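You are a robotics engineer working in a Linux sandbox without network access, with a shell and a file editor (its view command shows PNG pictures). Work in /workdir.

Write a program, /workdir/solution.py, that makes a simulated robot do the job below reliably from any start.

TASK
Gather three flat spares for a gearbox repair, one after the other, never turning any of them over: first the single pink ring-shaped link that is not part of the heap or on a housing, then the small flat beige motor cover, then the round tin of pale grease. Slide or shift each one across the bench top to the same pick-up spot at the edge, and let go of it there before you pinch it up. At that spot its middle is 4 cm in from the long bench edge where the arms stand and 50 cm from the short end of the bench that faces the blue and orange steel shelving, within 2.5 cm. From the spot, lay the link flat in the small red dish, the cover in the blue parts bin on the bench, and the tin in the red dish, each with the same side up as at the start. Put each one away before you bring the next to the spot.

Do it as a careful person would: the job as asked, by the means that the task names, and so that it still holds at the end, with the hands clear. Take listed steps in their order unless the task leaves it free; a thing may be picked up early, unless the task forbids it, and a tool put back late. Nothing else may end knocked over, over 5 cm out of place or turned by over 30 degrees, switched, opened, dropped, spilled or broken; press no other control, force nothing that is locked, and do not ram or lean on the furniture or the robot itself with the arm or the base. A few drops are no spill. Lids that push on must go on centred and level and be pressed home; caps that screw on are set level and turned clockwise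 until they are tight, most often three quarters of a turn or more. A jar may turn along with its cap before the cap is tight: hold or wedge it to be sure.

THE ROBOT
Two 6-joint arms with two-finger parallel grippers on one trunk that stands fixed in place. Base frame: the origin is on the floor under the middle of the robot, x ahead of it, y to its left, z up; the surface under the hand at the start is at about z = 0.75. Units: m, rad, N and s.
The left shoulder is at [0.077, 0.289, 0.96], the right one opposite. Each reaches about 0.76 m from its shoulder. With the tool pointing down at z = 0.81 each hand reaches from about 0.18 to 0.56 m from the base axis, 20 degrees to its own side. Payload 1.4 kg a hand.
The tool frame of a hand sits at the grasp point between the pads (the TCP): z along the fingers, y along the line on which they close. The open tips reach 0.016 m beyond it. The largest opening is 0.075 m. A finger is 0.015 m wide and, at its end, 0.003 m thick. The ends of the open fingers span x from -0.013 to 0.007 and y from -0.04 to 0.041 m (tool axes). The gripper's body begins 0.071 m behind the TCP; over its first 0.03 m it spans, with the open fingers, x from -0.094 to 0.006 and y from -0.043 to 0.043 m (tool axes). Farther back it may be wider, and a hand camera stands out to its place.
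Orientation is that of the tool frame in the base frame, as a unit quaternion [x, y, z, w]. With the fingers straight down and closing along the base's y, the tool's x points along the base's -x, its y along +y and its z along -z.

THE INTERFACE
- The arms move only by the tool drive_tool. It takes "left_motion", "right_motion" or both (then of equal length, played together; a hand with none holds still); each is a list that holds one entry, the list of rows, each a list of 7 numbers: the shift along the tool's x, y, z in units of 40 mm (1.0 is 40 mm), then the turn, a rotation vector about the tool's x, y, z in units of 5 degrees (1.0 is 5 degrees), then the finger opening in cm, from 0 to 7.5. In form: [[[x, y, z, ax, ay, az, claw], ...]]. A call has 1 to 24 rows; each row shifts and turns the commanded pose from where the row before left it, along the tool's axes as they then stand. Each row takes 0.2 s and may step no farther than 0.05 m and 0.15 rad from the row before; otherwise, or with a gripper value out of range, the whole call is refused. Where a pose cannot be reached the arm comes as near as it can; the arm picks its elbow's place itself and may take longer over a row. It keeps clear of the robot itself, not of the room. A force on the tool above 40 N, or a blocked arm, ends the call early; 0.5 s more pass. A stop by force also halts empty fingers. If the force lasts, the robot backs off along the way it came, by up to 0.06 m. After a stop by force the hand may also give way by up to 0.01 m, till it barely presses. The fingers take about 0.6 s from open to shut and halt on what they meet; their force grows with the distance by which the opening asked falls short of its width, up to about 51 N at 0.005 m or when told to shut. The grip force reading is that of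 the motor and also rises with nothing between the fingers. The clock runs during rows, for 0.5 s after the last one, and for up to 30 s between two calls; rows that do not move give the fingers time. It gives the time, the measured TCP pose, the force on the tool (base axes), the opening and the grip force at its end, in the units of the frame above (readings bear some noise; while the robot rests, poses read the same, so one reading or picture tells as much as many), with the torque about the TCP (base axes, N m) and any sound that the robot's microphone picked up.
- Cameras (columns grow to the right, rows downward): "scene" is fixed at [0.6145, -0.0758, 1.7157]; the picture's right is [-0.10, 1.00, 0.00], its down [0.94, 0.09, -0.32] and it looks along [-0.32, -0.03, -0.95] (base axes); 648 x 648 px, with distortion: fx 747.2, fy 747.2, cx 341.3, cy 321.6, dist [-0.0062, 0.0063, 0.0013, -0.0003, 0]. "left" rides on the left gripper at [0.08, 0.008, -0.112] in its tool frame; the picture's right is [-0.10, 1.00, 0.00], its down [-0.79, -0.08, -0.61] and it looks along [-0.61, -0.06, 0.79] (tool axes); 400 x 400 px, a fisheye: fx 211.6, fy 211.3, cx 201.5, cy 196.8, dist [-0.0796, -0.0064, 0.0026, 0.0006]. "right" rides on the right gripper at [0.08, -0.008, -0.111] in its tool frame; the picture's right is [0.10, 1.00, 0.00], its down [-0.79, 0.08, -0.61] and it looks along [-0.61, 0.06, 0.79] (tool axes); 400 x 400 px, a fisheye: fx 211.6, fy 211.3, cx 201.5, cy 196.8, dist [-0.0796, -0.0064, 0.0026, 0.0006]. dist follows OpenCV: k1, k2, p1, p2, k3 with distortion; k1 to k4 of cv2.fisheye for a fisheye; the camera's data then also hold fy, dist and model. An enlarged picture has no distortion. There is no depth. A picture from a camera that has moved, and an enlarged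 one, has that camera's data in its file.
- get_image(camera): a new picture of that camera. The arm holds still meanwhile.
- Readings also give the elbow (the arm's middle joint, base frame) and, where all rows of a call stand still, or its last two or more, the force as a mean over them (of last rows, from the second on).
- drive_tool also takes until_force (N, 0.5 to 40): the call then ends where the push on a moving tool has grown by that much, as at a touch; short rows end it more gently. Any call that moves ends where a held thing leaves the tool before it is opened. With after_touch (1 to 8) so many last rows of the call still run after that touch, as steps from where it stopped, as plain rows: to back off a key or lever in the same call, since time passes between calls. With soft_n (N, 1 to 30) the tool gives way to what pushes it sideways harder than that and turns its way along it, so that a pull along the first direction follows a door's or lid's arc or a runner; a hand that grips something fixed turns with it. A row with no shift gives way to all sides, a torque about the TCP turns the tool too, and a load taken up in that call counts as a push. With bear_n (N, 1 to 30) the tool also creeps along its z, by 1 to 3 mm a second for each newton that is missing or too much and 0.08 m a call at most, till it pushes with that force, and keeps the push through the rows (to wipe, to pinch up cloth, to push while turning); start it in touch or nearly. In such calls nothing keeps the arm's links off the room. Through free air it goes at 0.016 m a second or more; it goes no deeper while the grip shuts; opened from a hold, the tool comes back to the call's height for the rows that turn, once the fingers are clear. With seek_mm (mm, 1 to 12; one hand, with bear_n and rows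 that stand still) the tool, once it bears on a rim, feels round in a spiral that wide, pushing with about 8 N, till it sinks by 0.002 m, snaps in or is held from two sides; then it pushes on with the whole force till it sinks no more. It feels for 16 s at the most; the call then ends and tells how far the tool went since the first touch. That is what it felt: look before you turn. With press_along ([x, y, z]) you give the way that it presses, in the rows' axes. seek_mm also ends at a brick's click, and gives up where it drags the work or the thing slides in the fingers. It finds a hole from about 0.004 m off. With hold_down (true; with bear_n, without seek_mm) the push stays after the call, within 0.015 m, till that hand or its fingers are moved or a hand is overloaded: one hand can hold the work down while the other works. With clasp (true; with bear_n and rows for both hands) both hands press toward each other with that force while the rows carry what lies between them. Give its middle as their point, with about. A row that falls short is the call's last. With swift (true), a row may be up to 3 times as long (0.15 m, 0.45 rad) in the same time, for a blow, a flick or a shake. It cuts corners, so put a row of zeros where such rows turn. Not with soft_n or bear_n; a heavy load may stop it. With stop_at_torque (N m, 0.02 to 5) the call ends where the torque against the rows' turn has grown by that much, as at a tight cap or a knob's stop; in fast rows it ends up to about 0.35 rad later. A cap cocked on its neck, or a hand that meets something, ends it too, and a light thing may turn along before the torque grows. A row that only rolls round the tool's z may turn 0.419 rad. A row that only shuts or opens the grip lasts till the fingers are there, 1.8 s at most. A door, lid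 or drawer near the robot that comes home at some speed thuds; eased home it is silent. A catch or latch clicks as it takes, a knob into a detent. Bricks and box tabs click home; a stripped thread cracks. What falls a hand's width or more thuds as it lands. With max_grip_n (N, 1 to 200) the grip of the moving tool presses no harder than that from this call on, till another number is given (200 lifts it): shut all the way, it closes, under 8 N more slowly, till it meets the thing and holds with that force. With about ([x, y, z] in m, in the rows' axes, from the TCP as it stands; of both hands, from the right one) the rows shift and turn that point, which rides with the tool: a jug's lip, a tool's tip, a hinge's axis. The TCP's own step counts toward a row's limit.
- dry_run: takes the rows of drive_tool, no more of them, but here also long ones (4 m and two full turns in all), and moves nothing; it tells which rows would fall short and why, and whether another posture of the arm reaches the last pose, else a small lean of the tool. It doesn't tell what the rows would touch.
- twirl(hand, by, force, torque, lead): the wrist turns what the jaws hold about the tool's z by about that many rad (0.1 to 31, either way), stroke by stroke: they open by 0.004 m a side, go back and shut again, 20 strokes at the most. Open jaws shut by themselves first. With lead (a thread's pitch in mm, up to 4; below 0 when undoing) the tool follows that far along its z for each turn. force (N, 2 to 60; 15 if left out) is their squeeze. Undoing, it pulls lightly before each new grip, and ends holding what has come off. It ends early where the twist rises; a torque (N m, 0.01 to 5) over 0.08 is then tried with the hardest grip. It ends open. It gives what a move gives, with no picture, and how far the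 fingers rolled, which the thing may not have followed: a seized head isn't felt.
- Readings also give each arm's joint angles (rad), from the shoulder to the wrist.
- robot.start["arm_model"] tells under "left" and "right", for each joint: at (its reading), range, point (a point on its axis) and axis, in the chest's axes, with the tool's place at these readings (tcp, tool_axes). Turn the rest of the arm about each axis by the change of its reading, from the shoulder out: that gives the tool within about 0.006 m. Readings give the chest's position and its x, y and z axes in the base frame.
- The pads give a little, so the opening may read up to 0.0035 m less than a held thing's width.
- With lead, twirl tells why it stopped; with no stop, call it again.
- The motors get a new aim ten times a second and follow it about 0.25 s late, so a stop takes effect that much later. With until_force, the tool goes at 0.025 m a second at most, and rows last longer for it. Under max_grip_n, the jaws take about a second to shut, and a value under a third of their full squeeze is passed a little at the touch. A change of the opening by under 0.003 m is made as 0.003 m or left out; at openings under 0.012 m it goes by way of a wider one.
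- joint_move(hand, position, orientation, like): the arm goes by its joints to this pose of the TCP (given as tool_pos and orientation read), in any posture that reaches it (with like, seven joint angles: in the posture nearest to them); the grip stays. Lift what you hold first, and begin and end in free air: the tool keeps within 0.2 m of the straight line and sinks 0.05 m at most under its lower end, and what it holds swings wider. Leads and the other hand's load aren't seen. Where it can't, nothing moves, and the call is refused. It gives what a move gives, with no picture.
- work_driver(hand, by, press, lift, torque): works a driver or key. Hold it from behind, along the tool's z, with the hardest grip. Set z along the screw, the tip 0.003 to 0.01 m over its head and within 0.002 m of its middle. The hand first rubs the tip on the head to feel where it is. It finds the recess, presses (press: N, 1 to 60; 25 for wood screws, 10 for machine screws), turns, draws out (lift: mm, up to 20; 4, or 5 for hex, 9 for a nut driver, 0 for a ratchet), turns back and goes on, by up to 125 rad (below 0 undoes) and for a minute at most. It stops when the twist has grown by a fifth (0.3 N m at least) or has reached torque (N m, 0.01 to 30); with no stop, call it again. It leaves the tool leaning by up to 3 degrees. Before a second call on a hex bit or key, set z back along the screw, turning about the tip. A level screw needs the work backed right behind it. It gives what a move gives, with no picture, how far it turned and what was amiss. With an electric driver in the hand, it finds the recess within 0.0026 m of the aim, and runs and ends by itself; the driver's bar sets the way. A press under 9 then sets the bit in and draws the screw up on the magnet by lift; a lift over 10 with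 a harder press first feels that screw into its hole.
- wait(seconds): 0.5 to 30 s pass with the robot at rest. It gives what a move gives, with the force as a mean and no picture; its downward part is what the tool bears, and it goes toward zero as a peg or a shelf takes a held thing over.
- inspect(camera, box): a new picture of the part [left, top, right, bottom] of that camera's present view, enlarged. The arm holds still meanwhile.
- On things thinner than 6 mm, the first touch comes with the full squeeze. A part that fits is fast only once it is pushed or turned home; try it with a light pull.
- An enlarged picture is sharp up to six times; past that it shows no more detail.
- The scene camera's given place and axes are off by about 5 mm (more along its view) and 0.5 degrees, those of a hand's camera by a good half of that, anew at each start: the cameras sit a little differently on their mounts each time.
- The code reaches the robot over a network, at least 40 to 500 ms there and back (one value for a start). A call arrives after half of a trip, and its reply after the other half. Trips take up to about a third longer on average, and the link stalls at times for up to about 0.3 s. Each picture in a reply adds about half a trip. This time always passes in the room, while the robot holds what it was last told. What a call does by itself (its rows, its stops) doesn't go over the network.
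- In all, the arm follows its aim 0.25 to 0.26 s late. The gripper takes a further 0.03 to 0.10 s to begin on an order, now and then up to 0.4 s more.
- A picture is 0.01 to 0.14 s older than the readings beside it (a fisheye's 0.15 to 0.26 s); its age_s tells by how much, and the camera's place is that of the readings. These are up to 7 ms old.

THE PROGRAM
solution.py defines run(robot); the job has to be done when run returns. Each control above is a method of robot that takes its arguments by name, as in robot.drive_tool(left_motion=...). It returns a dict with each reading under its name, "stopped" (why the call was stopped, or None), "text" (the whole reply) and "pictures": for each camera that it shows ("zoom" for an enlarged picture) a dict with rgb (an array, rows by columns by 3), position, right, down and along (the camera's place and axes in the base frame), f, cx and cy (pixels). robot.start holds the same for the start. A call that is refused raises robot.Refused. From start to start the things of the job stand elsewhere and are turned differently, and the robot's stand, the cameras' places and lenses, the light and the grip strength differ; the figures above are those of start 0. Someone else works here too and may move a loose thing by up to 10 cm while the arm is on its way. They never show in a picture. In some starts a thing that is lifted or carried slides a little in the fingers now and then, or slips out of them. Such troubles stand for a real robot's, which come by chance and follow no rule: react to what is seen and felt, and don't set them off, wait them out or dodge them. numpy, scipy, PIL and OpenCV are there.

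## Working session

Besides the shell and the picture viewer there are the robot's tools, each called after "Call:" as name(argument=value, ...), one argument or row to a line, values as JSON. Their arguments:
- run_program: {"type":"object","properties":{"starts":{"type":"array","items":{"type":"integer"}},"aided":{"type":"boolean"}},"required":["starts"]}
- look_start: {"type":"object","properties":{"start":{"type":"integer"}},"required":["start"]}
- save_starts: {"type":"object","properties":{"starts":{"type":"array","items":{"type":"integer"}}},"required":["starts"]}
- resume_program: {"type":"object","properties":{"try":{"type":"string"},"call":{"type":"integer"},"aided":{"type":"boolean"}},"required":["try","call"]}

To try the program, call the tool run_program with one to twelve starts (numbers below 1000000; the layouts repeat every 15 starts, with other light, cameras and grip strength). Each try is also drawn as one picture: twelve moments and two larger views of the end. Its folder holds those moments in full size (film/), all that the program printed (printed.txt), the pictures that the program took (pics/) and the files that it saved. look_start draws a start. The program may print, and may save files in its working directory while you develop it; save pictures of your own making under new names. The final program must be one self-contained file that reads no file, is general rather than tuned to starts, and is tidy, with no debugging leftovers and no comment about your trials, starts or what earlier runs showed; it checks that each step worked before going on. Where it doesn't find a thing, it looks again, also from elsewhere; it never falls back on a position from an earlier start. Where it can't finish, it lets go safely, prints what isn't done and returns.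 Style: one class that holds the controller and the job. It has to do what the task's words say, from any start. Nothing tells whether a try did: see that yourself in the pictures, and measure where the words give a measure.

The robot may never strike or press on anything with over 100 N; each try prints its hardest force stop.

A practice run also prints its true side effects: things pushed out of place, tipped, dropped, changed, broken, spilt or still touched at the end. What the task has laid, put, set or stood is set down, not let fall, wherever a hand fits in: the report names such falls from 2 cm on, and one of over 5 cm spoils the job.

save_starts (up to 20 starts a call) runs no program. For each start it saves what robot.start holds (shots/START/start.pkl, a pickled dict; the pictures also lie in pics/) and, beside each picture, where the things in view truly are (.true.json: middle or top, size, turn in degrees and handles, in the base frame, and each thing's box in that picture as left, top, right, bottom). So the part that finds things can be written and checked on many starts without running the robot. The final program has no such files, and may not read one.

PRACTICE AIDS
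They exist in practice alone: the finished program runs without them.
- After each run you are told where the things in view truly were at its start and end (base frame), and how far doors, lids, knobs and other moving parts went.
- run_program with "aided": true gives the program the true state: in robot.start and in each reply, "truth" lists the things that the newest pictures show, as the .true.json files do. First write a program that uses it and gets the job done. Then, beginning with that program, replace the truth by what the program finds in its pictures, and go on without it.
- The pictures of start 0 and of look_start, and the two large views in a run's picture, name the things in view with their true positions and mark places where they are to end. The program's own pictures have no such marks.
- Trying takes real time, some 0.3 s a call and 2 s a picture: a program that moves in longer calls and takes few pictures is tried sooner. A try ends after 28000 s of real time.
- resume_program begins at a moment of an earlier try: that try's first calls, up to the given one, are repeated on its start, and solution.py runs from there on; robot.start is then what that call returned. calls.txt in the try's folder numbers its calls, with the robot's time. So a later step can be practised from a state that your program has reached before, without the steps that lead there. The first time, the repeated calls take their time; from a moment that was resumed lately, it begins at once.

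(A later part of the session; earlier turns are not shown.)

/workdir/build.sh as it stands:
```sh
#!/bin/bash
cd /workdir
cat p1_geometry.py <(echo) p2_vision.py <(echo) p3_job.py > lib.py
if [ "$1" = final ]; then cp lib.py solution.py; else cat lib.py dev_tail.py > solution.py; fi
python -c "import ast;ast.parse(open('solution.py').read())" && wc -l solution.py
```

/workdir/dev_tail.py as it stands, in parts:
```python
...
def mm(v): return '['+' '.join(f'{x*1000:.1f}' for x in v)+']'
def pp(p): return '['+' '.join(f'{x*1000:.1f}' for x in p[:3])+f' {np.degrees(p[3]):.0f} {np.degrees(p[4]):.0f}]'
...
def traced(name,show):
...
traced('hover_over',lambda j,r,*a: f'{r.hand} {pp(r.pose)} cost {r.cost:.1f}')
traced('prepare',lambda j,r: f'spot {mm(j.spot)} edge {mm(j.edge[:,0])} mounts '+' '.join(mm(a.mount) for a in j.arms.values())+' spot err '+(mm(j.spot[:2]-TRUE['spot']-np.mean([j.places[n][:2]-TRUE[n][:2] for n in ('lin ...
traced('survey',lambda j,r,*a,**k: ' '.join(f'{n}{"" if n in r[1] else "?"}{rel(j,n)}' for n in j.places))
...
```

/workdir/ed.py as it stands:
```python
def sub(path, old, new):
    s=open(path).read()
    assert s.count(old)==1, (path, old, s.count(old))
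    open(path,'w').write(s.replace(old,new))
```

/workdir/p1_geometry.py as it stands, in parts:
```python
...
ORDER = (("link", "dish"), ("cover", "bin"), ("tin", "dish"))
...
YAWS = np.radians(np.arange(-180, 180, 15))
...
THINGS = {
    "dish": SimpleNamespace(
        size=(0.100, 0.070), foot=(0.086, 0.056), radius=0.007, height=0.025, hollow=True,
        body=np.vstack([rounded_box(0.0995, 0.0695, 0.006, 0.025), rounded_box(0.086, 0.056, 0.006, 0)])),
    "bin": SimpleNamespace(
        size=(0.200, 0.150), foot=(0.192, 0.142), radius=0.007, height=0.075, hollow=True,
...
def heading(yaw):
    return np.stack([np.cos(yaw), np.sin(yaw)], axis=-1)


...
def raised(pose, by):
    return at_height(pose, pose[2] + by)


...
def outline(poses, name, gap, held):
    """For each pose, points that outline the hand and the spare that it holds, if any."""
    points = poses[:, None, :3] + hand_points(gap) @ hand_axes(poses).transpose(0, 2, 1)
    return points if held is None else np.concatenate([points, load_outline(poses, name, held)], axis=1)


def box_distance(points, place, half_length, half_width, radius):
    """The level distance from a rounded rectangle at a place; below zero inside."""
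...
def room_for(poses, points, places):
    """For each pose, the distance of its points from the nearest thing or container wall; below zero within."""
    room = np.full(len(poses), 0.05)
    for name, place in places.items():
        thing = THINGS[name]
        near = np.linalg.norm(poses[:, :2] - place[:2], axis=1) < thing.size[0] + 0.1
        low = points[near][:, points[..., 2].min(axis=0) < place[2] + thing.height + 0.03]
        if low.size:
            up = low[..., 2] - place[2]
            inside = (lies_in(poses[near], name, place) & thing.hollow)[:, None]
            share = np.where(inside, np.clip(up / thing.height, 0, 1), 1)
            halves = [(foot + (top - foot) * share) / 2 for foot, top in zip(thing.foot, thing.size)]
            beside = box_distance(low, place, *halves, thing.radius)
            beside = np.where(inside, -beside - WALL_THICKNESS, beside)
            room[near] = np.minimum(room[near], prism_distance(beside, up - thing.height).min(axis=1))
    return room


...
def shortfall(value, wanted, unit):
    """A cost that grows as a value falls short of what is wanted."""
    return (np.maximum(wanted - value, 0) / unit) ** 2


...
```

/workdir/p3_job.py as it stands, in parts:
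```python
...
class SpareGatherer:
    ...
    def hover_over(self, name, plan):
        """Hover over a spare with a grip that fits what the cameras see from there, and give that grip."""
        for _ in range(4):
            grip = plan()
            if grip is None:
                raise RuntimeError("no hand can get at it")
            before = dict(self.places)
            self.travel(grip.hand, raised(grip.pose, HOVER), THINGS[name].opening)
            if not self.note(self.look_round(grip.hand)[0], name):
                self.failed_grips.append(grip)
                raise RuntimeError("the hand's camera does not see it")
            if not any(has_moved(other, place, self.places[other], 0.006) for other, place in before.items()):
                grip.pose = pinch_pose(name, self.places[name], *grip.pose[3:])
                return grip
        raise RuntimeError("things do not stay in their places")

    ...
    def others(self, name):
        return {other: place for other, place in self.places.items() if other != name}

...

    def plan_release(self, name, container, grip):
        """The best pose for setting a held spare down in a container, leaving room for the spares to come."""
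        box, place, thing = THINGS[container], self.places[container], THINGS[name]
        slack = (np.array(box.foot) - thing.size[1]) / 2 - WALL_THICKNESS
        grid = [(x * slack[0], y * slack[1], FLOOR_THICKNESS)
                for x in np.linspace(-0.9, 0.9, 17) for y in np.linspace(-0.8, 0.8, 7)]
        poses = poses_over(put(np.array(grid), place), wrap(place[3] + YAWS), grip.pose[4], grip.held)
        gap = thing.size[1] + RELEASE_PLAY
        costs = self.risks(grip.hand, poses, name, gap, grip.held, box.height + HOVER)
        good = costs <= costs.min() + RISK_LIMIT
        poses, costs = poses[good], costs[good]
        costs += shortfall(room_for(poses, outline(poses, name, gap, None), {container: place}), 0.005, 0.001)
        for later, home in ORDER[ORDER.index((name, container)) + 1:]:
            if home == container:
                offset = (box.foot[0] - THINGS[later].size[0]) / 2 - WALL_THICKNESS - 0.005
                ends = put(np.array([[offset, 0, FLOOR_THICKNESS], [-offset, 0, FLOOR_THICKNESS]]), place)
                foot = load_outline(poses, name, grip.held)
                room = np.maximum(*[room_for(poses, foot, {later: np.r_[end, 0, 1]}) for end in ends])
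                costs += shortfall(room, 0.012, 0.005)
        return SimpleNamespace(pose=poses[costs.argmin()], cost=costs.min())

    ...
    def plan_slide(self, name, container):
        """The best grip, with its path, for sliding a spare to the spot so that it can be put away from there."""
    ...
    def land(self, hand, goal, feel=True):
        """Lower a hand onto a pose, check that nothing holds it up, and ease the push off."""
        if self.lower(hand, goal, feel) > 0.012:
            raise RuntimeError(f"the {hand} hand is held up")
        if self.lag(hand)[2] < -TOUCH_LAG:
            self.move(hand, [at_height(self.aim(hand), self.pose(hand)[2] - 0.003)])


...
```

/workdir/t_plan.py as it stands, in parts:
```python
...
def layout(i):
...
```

Call:
run_program(
  starts=[90,91,92,93,94,95,96,97,98,99,100,101],
  aided=true,
)

```text
start 90: the program ran to its end; ended at 342 s after 244 calls; force stops 0; side effects: none; picture: runs/022_start90/film.png
truly, at the start (base frame, m): crank link middle [0.416, -0.078, 0.752], turned 80.0 degrees; bare bench strip top [0.395, 0.25, 0.75], turned 90.0 degrees; reject dish top [0.484, 0.013, 0.754], turned 74.0 degrees; motor cover middle [0.291, -0.013, 0.756], turned -152.0 degrees; pin bin top [0.555, -0.252, 0.754], turned 93.0 degrees; grease tin middle [0.35, 0.065, 0.76], turned -95.0 degrees; pin bin middle [0.555, -0.252, 0.787], turned 93.0 degrees; reject dish middle [0.484, 0.013, 0.762], turned 74.0 degrees; marker pen middle [0.66, -0.02, 0.759], turned 102.0 degrees
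truly, at the end (base frame, m): crank link middle [0.477, -0.009, 0.756], turned 135.0 degrees; bare bench strip top [0.395, 0.25, 0.75], turned 90.0 degrees; reject dish top [0.484, 0.013, 0.754], turned 74.0 degrees; motor cover middle [0.497, -0.271, 0.76], turned -176.0 degrees; pin bin top [0.555, -0.252, 0.754], turned 93.0 degrees; grease tin middle [0.489, 0.027, 0.764], turned -17.0 degrees; pin bin middle [0.555, -0.252, 0.787], turned 93.0 degrees; bare housing middle [0.611, 0.396, 0.761], turned 81.0 degrees
truly, parts that move: count key slides from 0 (shut) to 2 (open) mm: -0 at the start, -0 to -0 on the way, -0 at the end; zero key slides from 0 (shut) to 2 (open) mm: -0 at the start, -0 to -0 on the way, -0 at the end; contact arm turns from -4 (shut) to 100 (open) degrees: 100 at the start, 100 to 100 on the way, 100 at the end
The link lies in the dish.
The cover lies in the bin.
The tin lies in the dish.

start 91: the program ran to its end; ended at 209 s after 103 calls; force stops 0; side effects: none; picture: runs/022_start91/film.png
truly, at the start (base frame, m): crank link middle [0.449, -0.081, 0.752], turned 90.0 degrees; bare bench strip top [0.395, 0.3, 0.75], turned 90.0 degrees; reject dish top [0.488, -0.008, 0.754], turned -75.0 degrees; motor cover middle [0.39, -0.049, 0.756], turned -35.0 degrees; pin bin top [0.535, -0.21, 0.754], turned 101.0 degrees; grease tin middle [0.322, 0.156, 0.76], turned 157.0 degrees; pin bin middle [0.535, -0.21, 0.787], turned 101.0 degrees; reject dish middle [0.488, -0.008, 0.762], turned -75.0 degrees; rubber stamp middle [0.7, -0.32, 0.789], turned -180.0 degrees; ink pad middle [0.625, -0.425, 0.758], turned 90.0 degrees
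truly, at the end (base frame, m): crank link middle [0.438, -0.09, 0.752], turned 106.0 degrees; bare bench strip top [0.395, 0.3, 0.75], turned 90.0 degrees; reject dish top [0.471, -0.03, 0.754], turned -89.0 degrees; motor cover middle [0.39, -0.049, 0.756], turned -35.0 degrees; pin bin top [0.535, -0.21, 0.754], turned 101.0 degrees; grease tin middle [0.322, 0.156, 0.76], turned 157.0 degrees; pin bin middle [0.535, -0.21, 0.787], turned 101.0 degrees; bare housing middle [0.611, 0.446, 0.761], turned 81.0 degrees
truly, parts that move: count key slides from 0 (shut) to 2 (open) mm: -0 at the start, -0 to -0 on the way, -0 at the end; zero key slides from 0 (shut) to 2 (open) mm: -0 at the start, -0 to -0 on the way, -0 at the end
Trouble with the link: the right hand is held up.
Trouble with the link: the right hand is held up.
Trouble with the link: the right hand is held up.
Trouble with the link: the right hand is held up.
Trouble with the link: the right hand is held up.
Trouble with the link: the right hand is held up.
Trouble with the link: the right hand is held up.
Trouble with the link: no hand can get at it.
Trouble with the link: no hand can get at it.
Trouble with the link: no hand can get at it.
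Trouble with the link: no hand can get at it.
Trouble with the link: no hand can get at it.
Cannot go on: the link did not get into the dish.
The link is NOT put away in the dish.
The cover is NOT put away in the bin.
The tin is NOT put away in the dish.

start 92: the program ran to its end; ended at 405 s after 320 calls; force stops 0; side effects: none; picture: runs/022_start92/film.png
truly, at the start (base frame, m): crank link middle [0.466, -0.073, 0.752], turned -53.0 degrees; bare bench strip top [0.445, 0.3, 0.75], turned 90.0 degrees; reject dish top [0.535, 0.091, 0.754], turned 3.0 degrees; motor cover middle [0.383, 0.011, 0.756], turned -143.0 degrees; pin bin top [0.606, -0.209, 0.754], turned 1.0 degrees; grease tin middle [0.385, 0.112, 0.76], turned -42.0 degrees; reject dish middle [0.535, 0.091, 0.762], turned 3.0 degrees; pin bin middle [0.606, -0.209, 0.787], turned 1.0 degrees
truly, at the end (base frame, m): crank link middle [0.509, 0.094, 0.756], turned 66.0 degrees; bare bench strip top [0.445, 0.3, 0.75], turned 90.0 degrees; reject dish top [0.537, 0.09, 0.754], turned 3.0 degrees; motor cover middle [0.58, -0.211, 0.76], turned -179.0 degrees; pin bin top [0.606, -0.209, 0.754], turned 1.0 degrees; grease tin middle [0.543, 0.093, 0.764], turned -61.0 degrees
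truly, parts that move: count key slides from 0 (shut) to 2 (open) mm: -0 at the start, -0 to -0 on the way, -0 at the end; zero key slides from 0 (shut) to 2 (open) mm: -0 at the start, -0 to -0 on the way, -0 at the end; contact arm turns from -4 (shut) to 100 (open) degrees: 100 at the start, 100 to 100 on the way, 100 at the end
The link lies in the dish.
The cover lies in the bin.
The tin lies in the dish.

start 93: the program ran to its end; ended at 415 s after 277 calls; force stops 0; side effects: none; picture: runs/022_start93/film.png
truly, at the start (base frame, m): crank link middle [0.313, -0.159, 0.752], turned -90.0 degrees; bare bench strip top [0.345, 0.25, 0.75], turned 90.0 degrees; reject dish top [0.426, -0.05, 0.754], turned 170.0 degrees; motor cover middle [0.257, 0.021, 0.756], turned -39.0 degrees; pin bin top [0.484, -0.285, 0.754], turned -74.0 degrees; grease tin middle [0.289, 0.094, 0.76], turned -31.0 degrees; pin bin middle [0.484, -0.285, 0.787], turned -74.0 degrees; reject dish middle [0.426, -0.05, 0.762], turned 170.0 degrees; rubber stamp middle [0.65, -0.37, 0.789], turned -180.0 degrees; marker pen middle [0.61, -0.02, 0.759], turned 102.0 degrees; ink pad middle [0.575, -0.475, 0.758], turned 90.0 degrees
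truly, at the end (base frame, m): crank link middle [0.448, -0.058, 0.756], turned -128.0 degrees; bare bench strip top [0.345, 0.25, 0.75], turned 90.0 degrees; reject dish top [0.426, -0.05, 0.754], turned 170.0 degrees; motor cover middle [0.44, -0.3, 0.76], turned 16.0 degrees; pin bin top [0.484, -0.285, 0.754], turned -74.0 degrees; grease tin middle [0.413, -0.049, 0.764], turned -22.0 degrees; pin bin middle [0.484, -0.285, 0.787], turned -74.0 degrees; bare housing middle [0.561, 0.396, 0.761], turned 81.0 degrees; ink pad middle [0.575, -0.475, 0.758], turned 90.0 degrees; bare housing middle [0.559, 0.647, 0.761], turned 94.0 degrees
truly, parts that move: count key slides from 0 (shut) to 2 (open) mm: -0 at the start, -0 to -0 on the way, -0 at the end; contact arm turns from -4 (shut) to 100 (open) degrees: 100 at the start, 100 to 100 on the way, 100 at the end
Trouble with the link: it is no longer at the spot.
The link lies in the dish.
The cover lies in the bin.
The tin lies in the dish.

start 94: the program ran to its end; ended at 329 s after 278 calls; force stops 0; side effects: none; picture: runs/022_start94/film.png
truly, at the start (base frame, m): crank link middle [0.362, -0.142, 0.752], turned -179.0 degrees; bare bench strip top [0.345, 0.3, 0.75], turned 90.0 degrees; reject dish top [0.427, 0.019, 0.754], turned 58.0 degrees; motor cover middle [0.266, 0.013, 0.756], turned 40.0 degrees; pin bin top [0.508, -0.19, 0.754], turned -5.0 degrees; grease tin middle [0.316, 0.084, 0.76], turned 87.0 degrees; reject dish middle [0.427, 0.019, 0.762], turned 58.0 degrees; pin bin middle [0.508, -0.19, 0.787], turned -5.0 degrees; marker pen middle [0.61, 0.03, 0.759], turned 102.0 degrees; rubber stamp middle [0.65, -0.32, 0.789], turned -180.0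 degrees
truly, at the end (base frame, m): crank link middle [0.412, -0.001, 0.756], turned 117.0 degrees; bare bench strip top [0.345, 0.3, 0.75], turned 90.0 degrees; reject dish top [0.427, 0.019, 0.754], turned 58.0 degrees; motor cover middle [0.514, -0.156, 0.76], turned -96.0 degrees; pin bin top [0.508, -0.19, 0.754], turned -5.0 degrees; grease tin middle [0.432, 0.023, 0.764], turned 162.0 degrees; bare housing middle [0.561, 0.446, 0.761], turned 81.0 degrees; ink pad middle [0.575, -0.425, 0.758], turned 90.0 degrees; pin bin middle [0.508, -0.19, 0.787], turned -5.0 degrees
truly, parts that move: count key slides from 0 (shut) to 2 (open) mm: -0 at the start, -0 to -0 on the way, -0 at the end; zero key slides from 0 (shut) to 2 (open) mm: -0 at the start, -0 to -0 on the way, -0 at the end; contact arm turns from -4 (shut) to 100 (open) degrees: 100 at the start, 100 to 100 on the way, 100 at the end
The link lies in the dish.
The cover lies in the bin.
The tin lies in the dish.

start 95: the program ran to its end; ended at 298 s after 239 calls; force stops 0; side effects: none; picture: runs/022_start95/film.png
truly, at the start (base frame, m): crank link middle [0.371, -0.053, 0.752], turned -104.0 degrees; bare bench strip top [0.345, 0.35, 0.75], turned 90.0 degrees; reject dish top [0.45, 0.075, 0.754], turned 62.0 degrees; motor cover middle [0.232, 0.078, 0.756], turned -60.0 degrees; pin bin top [0.564, -0.122, 0.754], turned 112.0 degrees; grease tin middle [0.314, 0.101, 0.76], turned -28.0 degrees; reject dish middle [0.45, 0.075, 0.762], turned 62.0 degrees; marker pen middle [0.61, 0.08, 0.759], turned 102.0 degrees; pin bin middle [0.564, -0.122, 0.787], turned 112.0 degrees
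truly, at the end (base frame, m): crank link middle [0.47, 0.098, 0.756], turned -57.0 degrees; bare bench strip top [0.345, 0.35, 0.75], turned 90.0 degrees; reject dish top [0.454, 0.079, 0.754], turned 62.0 degrees; motor cover middle [0.524, -0.14, 0.76], turned -158.0 degrees; pin bin top [0.564, -0.122, 0.754], turned 112.0 degrees; grease tin middle [0.445, 0.066, 0.764], turned -96.0 degrees; bare housing middle [0.561, 0.496, 0.761], turned 81.0 degrees; ink pad middle [0.575, -0.375, 0.758], turned 90.0 degrees
truly, parts that move: count key slides from 0 (shut) to 2 (open) mm: -0 at the start, -0 to -0 on the way, -0 at the end; zero key slides from 0 (shut) to 2 (open) mm: -0 at the start, -0 to -0 on the way, -0 at the end
The link lies in the dish.
The cover lies in the bin.
The tin lies in the dish.

start 96: the program ran to its end; ended at 303 s after 243 calls; force stops 0; side effects: none; picture: runs/022_start96/film.png
truly, at the start (base frame, m): crank link middle [0.477, 0.056, 0.752], turned -47.0 degrees; bare bench strip top [0.445, 0.35, 0.75], turned 90.0 degrees; reject dish top [0.555, 0.071, 0.754], turned -179.0 degrees; motor cover middle [0.391, 0.071, 0.756], turned 20.0 degrees; pin bin top [0.637, -0.109, 0.754], turned 100.0 degrees; grease tin middle [0.419, 0.226, 0.76], turned -131.0 degrees; reject dish middle [0.555, 0.071, 0.762], turned -179.0 degrees; pin bin middle [0.637, -0.109, 0.787], turned 100.0 degrees
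truly, at the end (base frame, m): crank link middle [0.535, 0.07, 0.756], turned -90.0 degrees; bare bench strip top [0.445, 0.35, 0.75], turned 90.0 degrees; reject dish top [0.555, 0.071, 0.754], turned -179.0 degrees; motor cover middle [0.587, -0.134, 0.76], turned 10.0 degrees; pin bin top [0.637, -0.109, 0.754], turned 100.0 degrees; grease tin middle [0.566, 0.074, 0.764], turned -105.0 degrees
truly, parts that move: count key slides from 0 (shut) to 2 (open) mm: -0 at the start, -0 to -0 on the way, -0 at the end; zero key slides from 0 (shut) to 2 (open) mm: -0 at the start, -0 to -0 on the way, -0 at the end; contact arm turns from -4 (shut) to 100 (open) degrees: 100 at the start, 100 to 100 on the way, 100 at the end
The link lies in the dish.
The cover lies in the bin.
The tin lies in the dish.

start 97: the program ran to its end; ended at 306 s after 234 calls; force stops 0; side effects: none; picture: runs/022_start97/film.png
truly, at the start (base frame, m): crank link middle [0.436, -0.006, 0.752], turned 150.0 degrees; bare bench strip top [0.395, 0.3, 0.75], turned 90.0 degrees; reject dish top [0.494, 0.077, 0.754], turned 21.0 degrees; motor cover middle [0.339, 0.055, 0.756], turned -74.0 degrees; pin bin top [0.615, -0.157, 0.754], turned 97.0 degrees; grease tin middle [0.334, 0.164, 0.76], turned 25.0 degrees; reject dish middle [0.494, 0.077, 0.762], turned 21.0 degrees; pin bin middle [0.615, -0.157, 0.787], turned 97.0 degrees; marker pen middle [0.66, 0.03, 0.759], turned 102.0 degrees
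truly, at the end (base frame, m): crank link middle [0.472, 0.068, 0.756], turned 80.0 degrees; bare bench strip top [0.395, 0.3, 0.75], turned 90.0 degrees; reject dish top [0.495, 0.077, 0.754], turned 21.0 degrees; motor cover middle [0.574, -0.165, 0.76], turned -172.0 degrees; pin bin top [0.615, -0.158, 0.754], turned 98.0 degrees; grease tin middle [0.514, 0.081, 0.764], turned 127.0 degrees; bare housing middle [0.611, 0.446, 0.761], turned 81.0 degrees
truly, parts that move: count key slides from 0 (shut) to 2 (open) mm: -0 at the start, -0 to -0 on the way, -0 at the end; zero key slides from 0 (shut) to 2 (open) mm: -0 at the start, -0 to -0 on the way, -0 at the end; contact arm turns from -4 (shut) to 100 (open) degrees: 100 at the start, 100 to 100 on the way, 100 at the end
Trouble with the link: the left hand stopped (stopped in row 4 (left hand): the held thing left the tool; the commanded pose is now the measured one).
The link lies in the dish.
The cover lies in the bin.
The tin lies in the dish.

start 98: the program ran to its end; ended at 380 s after 297 calls; force stops 0; side effects: none; picture: runs/022_start98/film.png
truly, at the start (base frame, m): crank link middle [0.37, -0.091, 0.752], turned -95.0 degrees; bare bench strip top [0.345, 0.3, 0.75], turned 90.0 degrees; reject dish top [0.455, 0.132, 0.754], turned 29.0 degrees; motor cover middle [0.265, 0.083, 0.756], turned 77.0 degrees; pin bin top [0.511, -0.14, 0.754], turned -84.0 degrees; grease tin middle [0.312, 0.195, 0.76], turned 73.0 degrees; reject dish middle [0.455, 0.132, 0.762], turned 29.0 degrees; pin bin middle [0.511, -0.14, 0.787], turned -84.0 degrees; marker pen middle [0.61, 0.03, 0.759], turned 102.0 degrees; rubber stamp middle [0.65, -0.32, 0.789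], turned -180.0 degrees
truly, at the end (base frame, m): crank link middle [0.475, 0.139, 0.756], turned -90.0 degrees; bare bench strip top [0.345, 0.3, 0.75], turned 90.0 degrees; reject dish top [0.452, 0.131, 0.754], turned 29.0 degrees; motor cover middle [0.478, -0.145, 0.76], turned 6.0 degrees; pin bin top [0.511, -0.14, 0.754], turned -84.0 degrees; grease tin middle [0.445, 0.125, 0.764], turned 171.0 degrees; bare housing middle [0.561, 0.446, 0.761], turned 81.0 degrees; ink pad middle [0.575, -0.425, 0.758], turned 90.0 degrees
truly, parts that move: count key slides from 0 (shut) to 2 (open) mm: -0 at the start, -0 to -0 on the way, -0 at the end; zero key slides from 0 (shut) to 2 (open) mm: -0 at the start, -0 to -0 on the way, -0 at the end
Trouble with the cover: the right hand stopped (stopped in row 9 (right hand): the held thing left the tool; the commanded pose is now the measured one).
The link lies in the dish.
The cover lies in the bin.
The tin lies in the dish.

start 99: the program ran to its end; ended at 345 s after 275 calls; force stops 0; side effects: none; picture: runs/022_start99/film.png
truly, at the start (base frame, m): crank link middle [0.45, 0.001, 0.752], turned 6.0 degrees; bare bench strip top [0.395, 0.35, 0.75], turned 90.0 degrees; reject dish top [0.493, 0.095, 0.754], turned 114.0 degrees; motor cover middle [0.403, 0.184, 0.756], turned 95.0 degrees; pin bin top [0.603, -0.123, 0.754], turned -106.0 degrees; grease tin middle [0.396, 0.282, 0.76], turned 78.0 degrees; reject dish middle [0.493, 0.095, 0.762], turned 114.0 degrees; marker pen middle [0.66, 0.08, 0.759], turned 102.0 degrees; ink pad middle [0.625, -0.375, 0.758], turned 90.0 degrees; bare housing middle [0.611, 0.496, 0.761], turned 81.0 degrees
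truly, at the end (base frame, m): crank link middle [0.494, 0.118, 0.756], turned -170.0 degrees; bare bench strip top [0.395, 0.35, 0.75], turned 90.0 degrees; reject dish top [0.493, 0.095, 0.754], turned 114.0 degrees; motor cover middle [0.548, -0.109, 0.76], turned -16.0 degrees; pin bin top [0.603, -0.123, 0.754], turned -106.0 degrees; grease tin middle [0.5, 0.087, 0.764], turned 148.0 degrees; bare housing middle [0.611, 0.496, 0.761], turned 81.0 degrees
truly, parts that move: zero key slides from 0 (shut) to 2 (open) mm: -0 at the start, -0 to -0 on the way, -0 at the end; count key slides from 0 (shut) to 2 (open) mm: -0 at the start, -0 to -0 on the way, -0 at the end; contact arm turns from -4 (shut) to 100 (open) degrees: 100 at the start, 100 to 100 on the way, 100 at the end
The link lies in the dish.
The cover lies in the bin.
The tin lies in the dish.

start 100: the program ran to its end; ended at 313 s after 263 calls; force stops 0; side effects: none; picture: runs/022_start100/film.png
truly, at the start (base frame, m): crank link middle [0.344, -0.167, 0.752], turned -48.0 degrees; bare bench strip top [0.345, 0.25, 0.75], turned 90.0 degrees; reject dish top [0.471, -0.06, 0.754], turned -33.0 degrees; motor cover middle [0.262, 0.037, 0.756], turned 87.0 degrees; pin bin top [0.509, -0.246, 0.754], turned -80.0 degrees; grease tin middle [0.325, 0.059, 0.76], turned 105.0 degrees; pin bin middle [0.509, -0.246, 0.787], turned -80.0 degrees; reject dish middle [0.471, -0.06, 0.762], turned -33.0 degrees; marker pen middle [0.61, -0.02, 0.759], turned 102.0 degrees; rubber stamp middle [0.65, -0.37, 0.789], turned -180.0 degrees; ink pad middle [0.575, -0.475, 0.758], turned 90.0 degrees
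truly, at the end (base frame, m): crank link middle [0.455, -0.049, 0.756], turned 29.0 degrees; bare bench strip top [0.345, 0.25, 0.75], turned 90.0 degrees; reject dish top [0.471, -0.06, 0.754], turned -33.0 degrees; motor cover middle [0.467, -0.257, 0.76], turned 8.0 degrees; pin bin top [0.509, -0.246, 0.754], turned -80.0 degrees; grease tin middle [0.481, -0.072, 0.764], turned 34.0 degrees; bare housing middle [0.561, 0.396, 0.761], turned 81.0 degrees; pin bin middle [0.509, -0.246, 0.787], turned -80.0 degrees; ink pad middle [0.575, -0.475, 0.758], turned 90.0 degrees
The link lies in the dish.
The cover lies in the bin.
The tin lies in the dish.

start 101: the program ran to its end; ended at 322 s after 249 calls; force stops 0; side effects: none; picture: runs/022_start101/film.png
truly, at the start (base frame, m): crank link middle [0.442, -0.117, 0.752], turned -162.0 degrees; bare bench strip top [0.395, 0.25, 0.75], turned 90.0 degrees; reject dish top [0.505, 0.048, 0.754], turned -85.0 degrees; motor cover middle [0.412, -0.05, 0.756], turned 125.0 degrees; pin bin top [0.594, -0.228, 0.754], turned 75.0 degrees; grease tin middle [0.39, 0.17, 0.76], turned 144.0 degrees; reject dish middle [0.505, 0.048, 0.762], turned -85.0 degrees; pin bin middle [0.594, -0.228, 0.787], turned 75.0 degrees; marker pen middle [0.66, -0.02, 0.759], turned 102.0 degrees
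truly, at the end (base frame, m): crank link middle [0.507, 0.073, 0.756], turned -24.0 degrees; bare bench strip top [0.395, 0.25, 0.75], turned 90.0 degrees; reject dish top [0.505, 0.048, 0.754], turned -85.0 degrees; motor cover middle [0.548, -0.217, 0.76], turned -14.0 degrees; pin bin top [0.594, -0.228, 0.754], turned 75.0 degrees; grease tin middle [0.507, 0.038, 0.764], turned -103.0 degrees; bare housing middle [0.611, 0.396, 0.761], turned 81.0 degrees
truly, parts that move: count key slides from 0 (shut) to 2 (open) mm: -0 at the start, -0 to -0 on the way, -0 at the end; contact arm turns from -4 (shut) to 100 (open) degrees: 100 at the start, 100 to 100 on the way, 100 at the end
The link lies in the dish.
The cover lies in the bin.
The tin lies in the dish.
```

```bash
cd /workdir; grep -v "^   survey\|get_image\|inspect\|== withdraw\|== locate\|!! slide" runs/022_start91/dev.txt | cut -c1-190 | sed -n 8,100p
```

```text
   note tin () True [317.8 151.3 750.0 35 1] d[-4.2 -4.7] cands 0.99/1.01/0.99 (0.0s)
== calibrate left
    9 t11 l n7 [291.2 332.0 933.6 -0 1] lag [1.2 2.0 3.6] g75.0/0 F [0 1 2]  
   align left dish,bin,link,cover,tin d [-3.8 1.2 11.7] shift [-3.8 1.2 11.7] turn [-1.8 -4.9  1.5]
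    13 t15 l n8 [307.8 182.1 910.8 -17 -0] lag [-2.2 2.1 0.8] g75.0/0 F [-3  2 -1]  
   align left dish,bin,cover,tin d [-3.6 -14.5 -7.3] shift [-7.3 -13.3 4.4] turn [-3.7 -3.2  2. ]
== calibrate right
    15 t19 l n13 [250.0 448.3 983.7 0 0] lag [-0.0 -1.7 -1.3] g75.0/0 F [-2 -2 -1]  
    16 t21 r n7 [290.0 -331.2 933.3 0 0] lag [0.0 -1.2 3.3] g75.0/0 F [ 0 -1  2]  
   align right dish,bin,link,cover,tin d [-9.0 -9.7 3.7] shift [-9.0 -9.7 3.7] turn [-2.4  0.1  2.4]
    20 t24 r n8 [306.6 -180.4 911.2 17 -0] lag [-3.4 -0.4 1.2] g75.0/0 F [-3 -2  0]  
   align right dish,bin,link,cover,tin d [4.6 -1.1 -2.3] shift [-4.4 -10.8 1.4] turn [-2.7 -1.1  2.7]
    22 t26 r n6 [297.7 -250.1 985.9 0 5] lag [-2.3 -0.1 -4.1] g75.0/0 F [1 2 0]  
   align right dish,bin,link,cover,tin,edge d [-4.9 1.4 1.3] shift [-9.3 -9.4 2.7] turn [-2.8 -0.6  2.7]
   prepare spot [294.1 -60.8 750.0] edge [253.4 255.3] mounts [4.0 0.4 -2.8] [3.6 1.7 4.0] spot err [-2.5 -4.6] (2.2s)
    24 t30 r n9 [249.0 -448.5 984.7 -0 0] lag [-1.0 1.5 -0.3] g75.0/0 F [-2  3 -1]  
== slide_to_spot link dish
   plan_slide right [446.5 -83.9 750.0 131 0] cost 9.4 path [350.1 -189.1 750.0 123 0] [294.6 -57.7 750.0 116 0] (2.2s)
    26 t38 r n24 [404.6 -159.2 881.4 104 0] lag [-41.8 -75.3 96.4] g28.3/0 F [-7 -5 -2]  
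    27 t40 r n10 [447.1 -83.5 790.5 130 0] lag [0.6 0.5 5.5] g28.3/0 F [-1  0  1]  
   align right dish,bin,link,edge d [7.3 2.1 -1.6] shift [-2.0 -7.3 1.1] turn [-2.1 -0.9  1.8]
   note cover (0.004,) False  cands  (0.0s)
   note link () True [447.1 -87.0 750.0 104 1] d[-1.9 -6.0] cands 0.84/1.10/0.84 (0.1s)
   hover_over right [446.8 -83.9 750.0 131 0] cost 9.4 (2.8s)
== pinch link
    30 t43 r n2 [449.8 -83.5 784.1 130 1] lag [0.5 -0.2 1.7] g28.3/0 F [4 2 0]  
    31 t44 r n3 [449.4 -82.6 776.5 130 0] lag [1.9 1.0 5.5] g28.3/0 F [3 1 1]  
    32 t45 r n3 [449.3 -83.9 774.1 130 -0] lag [3.3 0.4 11.9] g28.3/0 F [ 0 -2  5]   |dish [488.0 -9.0 765.0] y-75 t3
  !! pinch the right hand is held up
    33 t47 r n6 [443.5 -88.6 845.7 130 -0] lag [-2.5 -4.3 -9.3] g28.3/0 F [ 0  0 -2]   |dish [486.0 -13.0 762.0] y-77 t0
    34 t53 r n24 [287.2 -375.5 955.8 27 -0] lag [37.2 74.5 -29.2] g75.0/0 F [3 0 0]  
    35 t55 r n8 [249.0 -448.7 984.1 0 -0] lag [-1.0 1.3 -0.9] g75.0/0 F [-2  4 -2]  
   note dish () True [483.0 -19.6 750.0 103 1] d[-3.0 -6.6] cands 0.97/1.01/0.97 (0.0s)
== slide_to_spot link dish
   plan_slide right [445.7 -82.2 751.1 118 12] cost 14.8 path [355.7 -148.0 751.1 118 12] [292.7 -56.0 751.1 118 12] (6.2s)
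    38 t67 r n19 [448.1 -82.3 792.7 118 12] lag [2.4 -0.1 6.5] g28.3/0 F [-1  0  0]  
   note dish () False  cands 0.75/0.63/0.75 (0.1s)
   align right dish,bin,link,cover,edge d [0.6 -0.9 -0.3] shift [-1.4 -8.2 0.8] turn [-2.7 -1.3  2.6]
   note dish (0.004,) True [483.0 -19.6 750.0 103 1] d[-3.0 -6.6] cands 0.98/0.93/0.98 (0.0s)
   note link (0.004,) True [447.1 -87.0 750.0 104 1] d[-1.9 -6.0] cands 0.84/1.07/0.84 (0.3s)
   note cover (0.004,) True [385.4 -55.4 750.0 145 1] d[-4.6 -6.4] cands 0.84/0.63/0.84 (0.0s)
   note link () True [447.3 -86.6 750.0 105 1] d[-1.7 -5.6] cands 0.84/1.07/0.84 (0.3s)
   hover_over right [445.8 -81.8 751.1 118 12] cost 14.8 (7.4s)
== pinch link
    42 t70 r n4 [447.5 -81.9 781.5 118 12] lag [2.9 0.3 7.7] g28.3/0 F [-1  0  1]  
    43 t72 r n3 [447.5 -81.7 775.9 118 12] lag [4.0 0.6 12.3] g28.3/0 F [3 0 5]  
    44 t73 r n3 [448.0 -81.3 775.1 118 12] lag [5.5 1.0 19.7] g28.1/0 F [3 2 9]   |dish [487.0 -12.0 762.0] y-77 t0
  !! pinch the right hand is held up
    45 t75 r n6 [440.3 -86.1 846.6 118 12] lag [-2.2 -3.8 -8.4] g28.3/0 F [ 2 -1 -2]   |dish [485.0 -15.0 762.0] y-79 t0
    46 t79 r n17 [249.8 -448.2 985.1 0 0] lag [-0.2 1.8 0.1] g74.8/0 F [-4  2 -2]  
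   note dish () True [481.4 -22.2 750.0 101 1] d[-3.6 -7.2] cands 0.97/1.01/0.97 (0.1s)
== slide_to_spot link dish
   plan_slide right [446.9 -83.5 750.0 130 0] cost 18.1 path [350.8 -188.9 750.0 123 0] [294.6 -57.7 750.0 115 0] (7.0s)
    49 t92 r n24 [404.1 -159.5 881.7 103 0] lag [-42.8 -76.0 96.7] g28.3/0 F [-5 -4 -2]  
    50 t95 r n10 [448.8 -82.6 790.7 130 0] lag [1.9 0.9 5.7] g28.3/0 F [1 0 1]  
   align right dish,bin,link,cover,edge d [-0.1 1.0 0.9] shift [-1.5 -7.2 1.7] turn [-2.5 -1.   2.3]
   note cover (0.004,) False  cands  (0.0s)
   note link () True [447.5 -86.9 750.0 105 1] d[-1.5 -5.9] cands 0.90/1.11/0.90 (0.3s)
   hover_over right [447.1 -83.8 750.0 130 0] cost 18.1 (7.8s)
== pinch link
    53 t98 r n4 [447.0 -83.1 777.3 130 0] lag [1.2 0.8 3.4] g28.3/0 F [4 2 0]  
    54 t99 r n3 [447.5 -82.7 775.1 130 0] lag [1.6 1.5 10.3] g28.3/0 F [1 0 4]  
  !! pinch the right hand is held up
    55 t101 r n6 [441.8 -87.0 845.3 130 0] lag [-4.1 -2.8 -9.7] g28.3/0 F [ 1 -1 -2]   |dish [482.0 -18.0 762.0] y-80 t0
    56 t107 r n24 [288.3 -376.3 954.4 27 -0] lag [38.3 73.7 -30.6] g75.0/0 F [ 0  1 -2]  
    57 t109 r n8 [248.6 -449.2 982.1 0 0] lag [-1.4 0.8 -2.9] g75.0/0 F [-1  2 -2]  
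   note dish () True [478.7 -25.0 750.0 100 1] d[-3.3 -7.0] cands 0.97/1.01/0.97 (0.1s)
== slide_to_spot link dish
   plan_slide right [447.1 -83.8 751.1 -49 12] cost 23.2 path [363.6 -123.3 751.1 -49 12] [292.9 -63.7 751.1 101 12] (5.4s)
    60 t120 r n19 [449.3 -82.4 790.8 -49 12] lag [2.2 1.4 4.7] g28.3/0 F [ 1 -1  1]  
   align right dish,bin,link,cover,edge d [-2.4 -2.6 -0.6] shift [-3.9 -9.8 1.0] turn [-2.7  0.   2.4]
   note dish (0.004,) True [478.7 -25.0 750.0 100 1] d[-3.3 -7.0] cands 0.98/1.02/0.98 (0.0s)
   note link (0.004,) True [447.5 -86.9 750.0 105 1] d[-1.5 -5.9] cands 0.87/1.11/0.87 (0.2s)
   note cover (0.004,) True [385.4 -55.4 750.0 145 1] d[-4.6 -6.4] cands 0.96/1.03/0.96 (0.0s)
   note link () True [447.8 -87.4 750.0 106 1] d[-1.2 -6.4] cands 0.87/1.11/0.87 (0.2s)
   hover_over right [447.4 -84.3 751.1 -49 12] cost 23.2 (6.3s)
== pinch link
    63 t123 r n4 [446.3 -85.0 778.0 -49 12] lag [1.3 1.0 4.5] g28.3/0 F [1 0 3]  
    64 t124 r n3 [447.6 -84.3 777.3 -49 12] lag [2.0 1.3 12.8] g28.3/0 F [ 0 -1  6]   |dish [484.0 -17.0 762.0] y-80 t0
  !! pinch the right hand is held up
    65 t126 r n6 [441.2 -88.4 844.3 -49 11] lag [-4.4 -2.8 -10.7] g28.3/0 F [ 1  0 -3]   |dish [482.0 -19.0 762.0] y-81 t0
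    66 t130 r n17 [249.4 -448.5 981.4 -0 -0] lag [-0.6 1.5 -3.6] g74.8/0 F [-1  3 -2]  
== slide_to_spot link dish
   plan_slide right [447.4 -84.3 751.1 -49 12] cost 24.7 path [363.1 -123.4 751.1 -49 12] [292.3 -63.3 751.1 86 12] (6.6s)
    68 t142 r n19 [448.8 -82.3 790.2 -49 12] lag [1.4 2.0 4.1] g27.9/0 F [1 0 2]  
   align right dish,bin,link,cover,edge d [-0.7 0.6 0.3] shift [-4.6 -9.2 1.3] turn [-2.7 -0.   2.4]
   note dish (0.004,) True [478.7 -25.0 750.0 100 1] d[-3.3 -6.0] cands 0.97/1.02/0.97 (0.1s)
   note link (0.004,) True [447.8 -87.4 750.0 106 1] d[-1.2 -6.4] cands 0.89/1.11/0.89 (0.3s)
   note cover (0.004,) True [385.4 -55.4 750.0 145 1] d[-4.6 -6.4] cands 0.96/1.03/0.96 (0.0s)
   note link () True [447.6 -86.9 750.0 106 1] d[-1.4 -5.9] cands 0.89/1.11/0.89 (0.3s)
   hover_over right [447.2 -83.8 751.1 -49 12] cost 24.7 (7.7s)
== pinch link
    71 t145 r n4 [448.1 -82.4 778.7 -49 12] lag [1.9 2.6 4.3] g27.9/0 F [0 0 2]  
```

```bash
cd /workdir && python summ.py $(ls -d runs/022_start* | grep -v 91) 2>&1 | cut -c1-240; grep -h "prepare spot" runs/022_start*/dev.txt | sed 's/.*spot err//' | tr '\n' ' '
```

```text
022_start100 t312 F12 | link -19,1,z756,t0 cover 4,-43,z760,t0 tin 15,-5,z764,t0 | moved dish 0/0 bin 0/0 
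     sli link err 4 lift 1 tilt 5  put link drop 2 z 756 t0/1  sli cover err 6 lift 1 tilt 1  put cover drop 0 z 760 t0/1  sli tin err 4 lift 2 tilt 1  put tin drop 1 z 764 t0/4
022_start101 t321 F12 | link -25,4,z756,t0 cover -1,47,z760,t0 tin 10,1,z764,t0 | moved dish 0/0 bin 0/0 
     sli link err 1 lift 0 tilt 2  put link drop 0 z 756 t0/2  sli cover err 1 lift 3 tilt 1  put cover drop 1 z 760 t0/3  sli tin err 5 lift 0 tilt 1  put tin drop 1 z 764 t0/4
022_start90 t342 F13 | link -23,1,z756,t0 cover -16,59,z760,t0 tin 15,-1,z764,t0 | moved dish 0/0 bin 0/0 
     sli link err 3 lift 2 tilt 1  put link drop 1 z 756 t0/1  sli cover err 2 lift 1 tilt 3  put cover drop 2 z 760 t0/6  sli tin err 4 lift 0 tilt 1  put tin drop 1 z 764 t0/1
022_start92 t404 F14 | link -28,5,z756,t0 cover -26,-2,z760,t0 tin 6,3,z764,t0 | moved dish 2/0 bin 0/0 
     sli link err 1 lift 1 tilt 2  put link drop 1 z 756 t0/2  sli cover err 11 lift 2 tilt 2  sli cover err 4 lift 6 tilt 1  put cover drop 1 z 760 t0/2  sli tin err 3 lift 0 tilt 1  put tin drop 0 z 764 t0/2
022_start93 t415 F12 | link -23,4,z756,t0 cover 2,-46,z760,t0 tin 13,1,z764,t0 | moved dish 0/0 bin 0/0 
     sli link err 2 lift 2 tilt 2
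     put link @58 !! it is no longer at the spot -> [ 277. -162.  752.] t0
     sli link err 4 lift 2 tilt 1  put link drop 1 z 756 t0/1  sli cover err 1 lift 1 tilt 2  put cover drop 1 z 760 t0/1  sli tin err 0 lift 2 tilt 1  put tin drop 2 z 764 t0/1
022_start94 t329 F10 | link -25,2,z756,t0 cover 3,34,z760,t0 tin 6,-2,z764,t0 | moved dish 0/0 bin 0/0 
     sli link err 5 lift 0 tilt 2  sli link err 5 lift 2 tilt 0  put link drop 2 z 756 t0/2  sli cover err 11 lift 2 tilt 2  put cover drop 3 z 760 t0/3  sli tin err 4 lift 2 tilt 1  put tin drop 2 z 764 t0/1
022_start95 t298 F12 | link 24,-5,z756,t0 cover -2,44,z760,t0 tin -16,2,z764,t0 | moved dish 6/0 bin 0/0 
     sli link err 4 lift 2 tilt 2  put link drop 0 z 756 t0/1  sli cover err 3 lift 0 tilt 1  put cover drop 0 z 760 t0/2  sli tin err 5 lift 0 tilt 1  put tin drop 2 z 764 t0/1
022_start96 t302 F12 | link 20,1,z756,t0 cover -16,54,z760,t0 tin -11,-3,z764,t0 | moved dish 0/0 bin 0/0 
     sli link err 6 lift 0 tilt 3  put link drop 2 z 756 t0/1  sli cover err 1 lift 3 tilt 1  put cover drop 0 z 760 t0/2  sli tin err 6 lift 1 tilt 1  put tin drop 2 z 764 t0/1
022_start97 t306 F11 | link -25,-0,z756,t0 cover -1,42,z760,t0 tin 19,-3,z764,t0 | moved dish 1/0 bin 1/1 
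     sli link err 4 lift 0 tilt 2
     put link @58 !! the left hand stopped (stopped in row 4 (left hand): the held thing le -> [471.  68. 756.] t0
     sli cover err 1 lift 2 tilt 2  put cover drop 0 z 760 t0/4  sli tin err 5 lift 0 tilt 1  put tin drop 0 z 764 t0/4
022_start98 t380 F11 | link 24,-4,z756,t0 cover 2,-33,z760,t0 tin -9,-2,z764,t0 | moved dish 3/0 bin 0/0 
     sli link err 3 lift 1 tilt 1  put link drop 0 z 756 t0/3  sli cover err 1 lift 3 tilt 1
     put cover @133 !! the right hand stopped (stopped in row 9 (right hand): the held thing  -> [274. -63. 756.] t0
     sli cover err 4 lift 1 tilt 3  put cover drop 0 z 760 t0/3  sli tin err 4 lift 0 tilt 1  put tin drop 2 z 764 t0/1
022_start99 t345 F13 | link 21,-10,z756,t0 cover 2,-57,z760,t0 tin -10,-3,z764,t0 | moved dish 0/0 bin 0/0 
     sli link err 4 lift 0 tilt 1  put link drop 3 z 756 t0/6  sli cover err 4 lift 1 tilt 2  put cover drop 3 z 760 t0/3  sli tin err 4 lift 1 tilt 2  put tin drop 0 z 764 t0/1
 [0.2 -5.9] (2.0s)  [0.2 -2.1] (2.1s)  [-1.3 -2.2] (2.0s)  [-2.5 -4.6] (2.2s)  [-1.7 -2.3] (2.1s)  [1.2 0.8] (2.1s)  [0.6 -5.7] (2.2s)  [1.7 1.9] (2.2s)  [-0.9 5.7] (2.2s)  [-1.3 -1.0] (2.1s)  [0.4 0.8] (2.2s)  [-3.0 2.0] (2.2s) 
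```

```bash
cd /workdir && python - <<'E'
from ed import sub
sub('p1_geometry.py','''            beside = box_distance(low, place, *halves, thing.radius)
''','''            radius = inside * thing.radius if thing.hollow else thing.radius
            beside = box_distance(low, place, *halves, radius)
''')
sub('p1_geometry.py','''    """For each pose, the distance of its points from the nearest thing or container wall; below zero within."""
''','''    """For each pose, the distance of its points from the nearest thing or container wall; below zero within.

    To be safe, a container's corners count as sharp from outside and as round from inside.
    """
''')
sub('p3_job.py','''        self.failed_grips.append(grip)
        for leeway in (1, 1, 1.3, 1.6):
''','''        self.failed_grips.append(grip)
        self.land(hand, self.plan_approach(name, grip), feel=False)
        for leeway in (1, 1, 1.3, 1.6):
''')
sub('p3_job.py','''    def plan_release(self, name, container, grip):
''','''    def plan_approach(self, name, grip):
        """The pose just over a spare to come down to; aside, if the fingers might land on something next to it."""
        thing = THINGS[name]
        shifts = np.vstack([by * heading(YAWS) for by in (0, 0.006, 0.012)])
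        poses = raised(grip.pose, thing.height - thing.tip_height + 0.006) + np.pad(shifts, ((0, 0), (0, 3)))
        room = room_for(poses, outline(poses, name, thing.opening, None), self.others(name))
        return poses[np.argmin(shortfall(room, 0.015, 0.005) + 20 * np.hypot(*shifts.T))]

    def plan_release(self, name, container, grip):
''')
sub('dev_tail.py',"""traced('prepare',""","""traced('plan_approach',lambda j,r,n,g: mm((r-g.pose)[:3]))
traced('prepare',""")
E
./build.sh dev; python - <<'E'
from t_plan import *
for i in range(15):
    j=layout(i); out=[]
    for n,c in ORDER:
        g=j.plan_slide(n,c); a=j.plan_approach(n,g); o=lambda p:room_for(p[None],outline(p[None],n,THINGS[n].opening,None),j.others(n))[0]*1000
        out.append(f'{n} {g.hand[0]}{pp(g.pose)} c{g.cost:.1f} r{o(g.pose):.0f} aside {((a-g.pose)[:2]*1000).round()} r{o(a):.0f}')
        j.places[n]=np.r_[j.places[c][:2],.754,0,1]
    print(i,' | '.join(out))
E
```

```text
1380 solution.py
0 link r[416 -75 110 0] c4.6 r15 aside [0. 0.] r20 | cover r[291 -13 28 -10] c0.5 r24 aside [0. 0.] r36 | tin l[350 65 -125 0] c10.0 r50 aside [0. 0.] r50
1 link r[448 -78 120 0] c9.5 r3 aside [-8. -8.] r15 | cover l[390 -49 -35 12] c0.4 r20 aside [0. 0.] r32 | tin l[322 156 37 0] c10.1 r50 aside [0. 0.] r50
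2 link r[471 -77 -23 17] c5.9 r16 aside [0. 0.] r24 | cover l[383 10 37 0] c0.4 r33 aside [0. 0.] r43 | tin l[385 112 -117 0] c10.0 r50 aside [0. 0.] r50
3 link r[315 -164 120 0] c3.2 r50 aside [0. 0.] r50 | cover r[257 21 -39 -20] c2.7 r10 aside [0. 0.] r24 | tin r[289 94 -46 -20] c10.7 r35 aside [0. 0.] r50
4 link r[360 -142 31 17] c5.1 r15 aside [0. 0.] r22 | cover r[266 13 40 -20] c1.7 r11 aside [0. 0.] r24 | tin r[316 84 132 -10] c10.8 r50 aside [0. 0.] r50
5 link r[371 -58 106 0] c3.9 r46 aside [0. 0.] r48 | cover l[232 78 -60 -20] c5.8 r27 aside [0. 0.] r31 | tin l[314 101 -73 -10] c10.8 r30 aside [0. 0.] r50
6 link l[483 55 -6 22] c9.7 r7 aside [-6.  0.] r15 | cover l[391 71 20 0] c2.7 r50 aside [0. 0.] r50 | tin l[419 226 50 0] c10.2 r50 aside [0. 0.] r50
7 link l[432 -5 0 6] c4.3 r11 aside [0. 0.] r14 | cover l[340 55 -74 0] c0.5 r50 aside [0. 0.] r50 | tin l[334 164 -125 0] c9.9 r50 aside [0. 0.] r50
8 link r[373 -99 115 -20] c7.6 r6 aside [-12.   0.] r16 | cover r[265 83 77 0] c1.3 r50 aside [0. 0.] r50 | tin l[312 195 43 -20] c10.7 r50 aside [0. 0.] r50
9 link l[454 3 -133 0] c4.2 r33 aside [0. 0.] r36 | cover l[403 184 -85 6] c1.7 r29 aside [0. 0.] r39 | tin l[396 282 -102 0] c10.0 r50 aside [0. 0.] r50
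10 link r[349 -170 -18 17] c6.1 r12 aside [0. 0.] r14 | cover r[262 37 87 -10] c1.7 r8 aside [-6.  0.] r18 | tin r[325 59 -45 -20] c11.8 r25 aside [0. 0.] r50
11 link r[438 -119 48 0] c4.9 r20 aside [0. 0.] r23 | cover r[412 -50 125 0] c0.3 r41 aside [0. 0.] r47 | tin l[390 170 39 0] c10.2 r50 aside [0. 0.] r50
12 link r[369 -93 -17 12] c4.6 r14 aside [0. 0.] r21 | cover r[256 61 7 -20] c1.2 r26 aside [0. 0.] r33 | tin l[248 144 53 -20] c11.2 r50 aside [0. 0.] r50
13 link r[450 -122 121 0] c4.3 r23 aside [0. 0.] r23 | cover l[344 58 -20 0] c0.4 r22 aside [0. 0.] r23 | tin l[329 127 -111 0] c9.9 r50 aside [0. 0.] r50
14 link r[386 -166 104 0] c3.4 r50 aside [0. 0.] r50 | cover r[305 11 8 -10] c3.4 r27 aside [0. 0.] r48 | tin l[323 121 -74 -10] c11.0 r27 aside [0. 0.] r42
```

```bash
cd /workdir && python - <<'E'
from ed import sub
sub('p3_job.py','thing.height - thing.tip_height + 0.006)','thing.height - thing.tip_height + 0.008)')
E
./build.sh dev
```

```text
1380 solution.py
```

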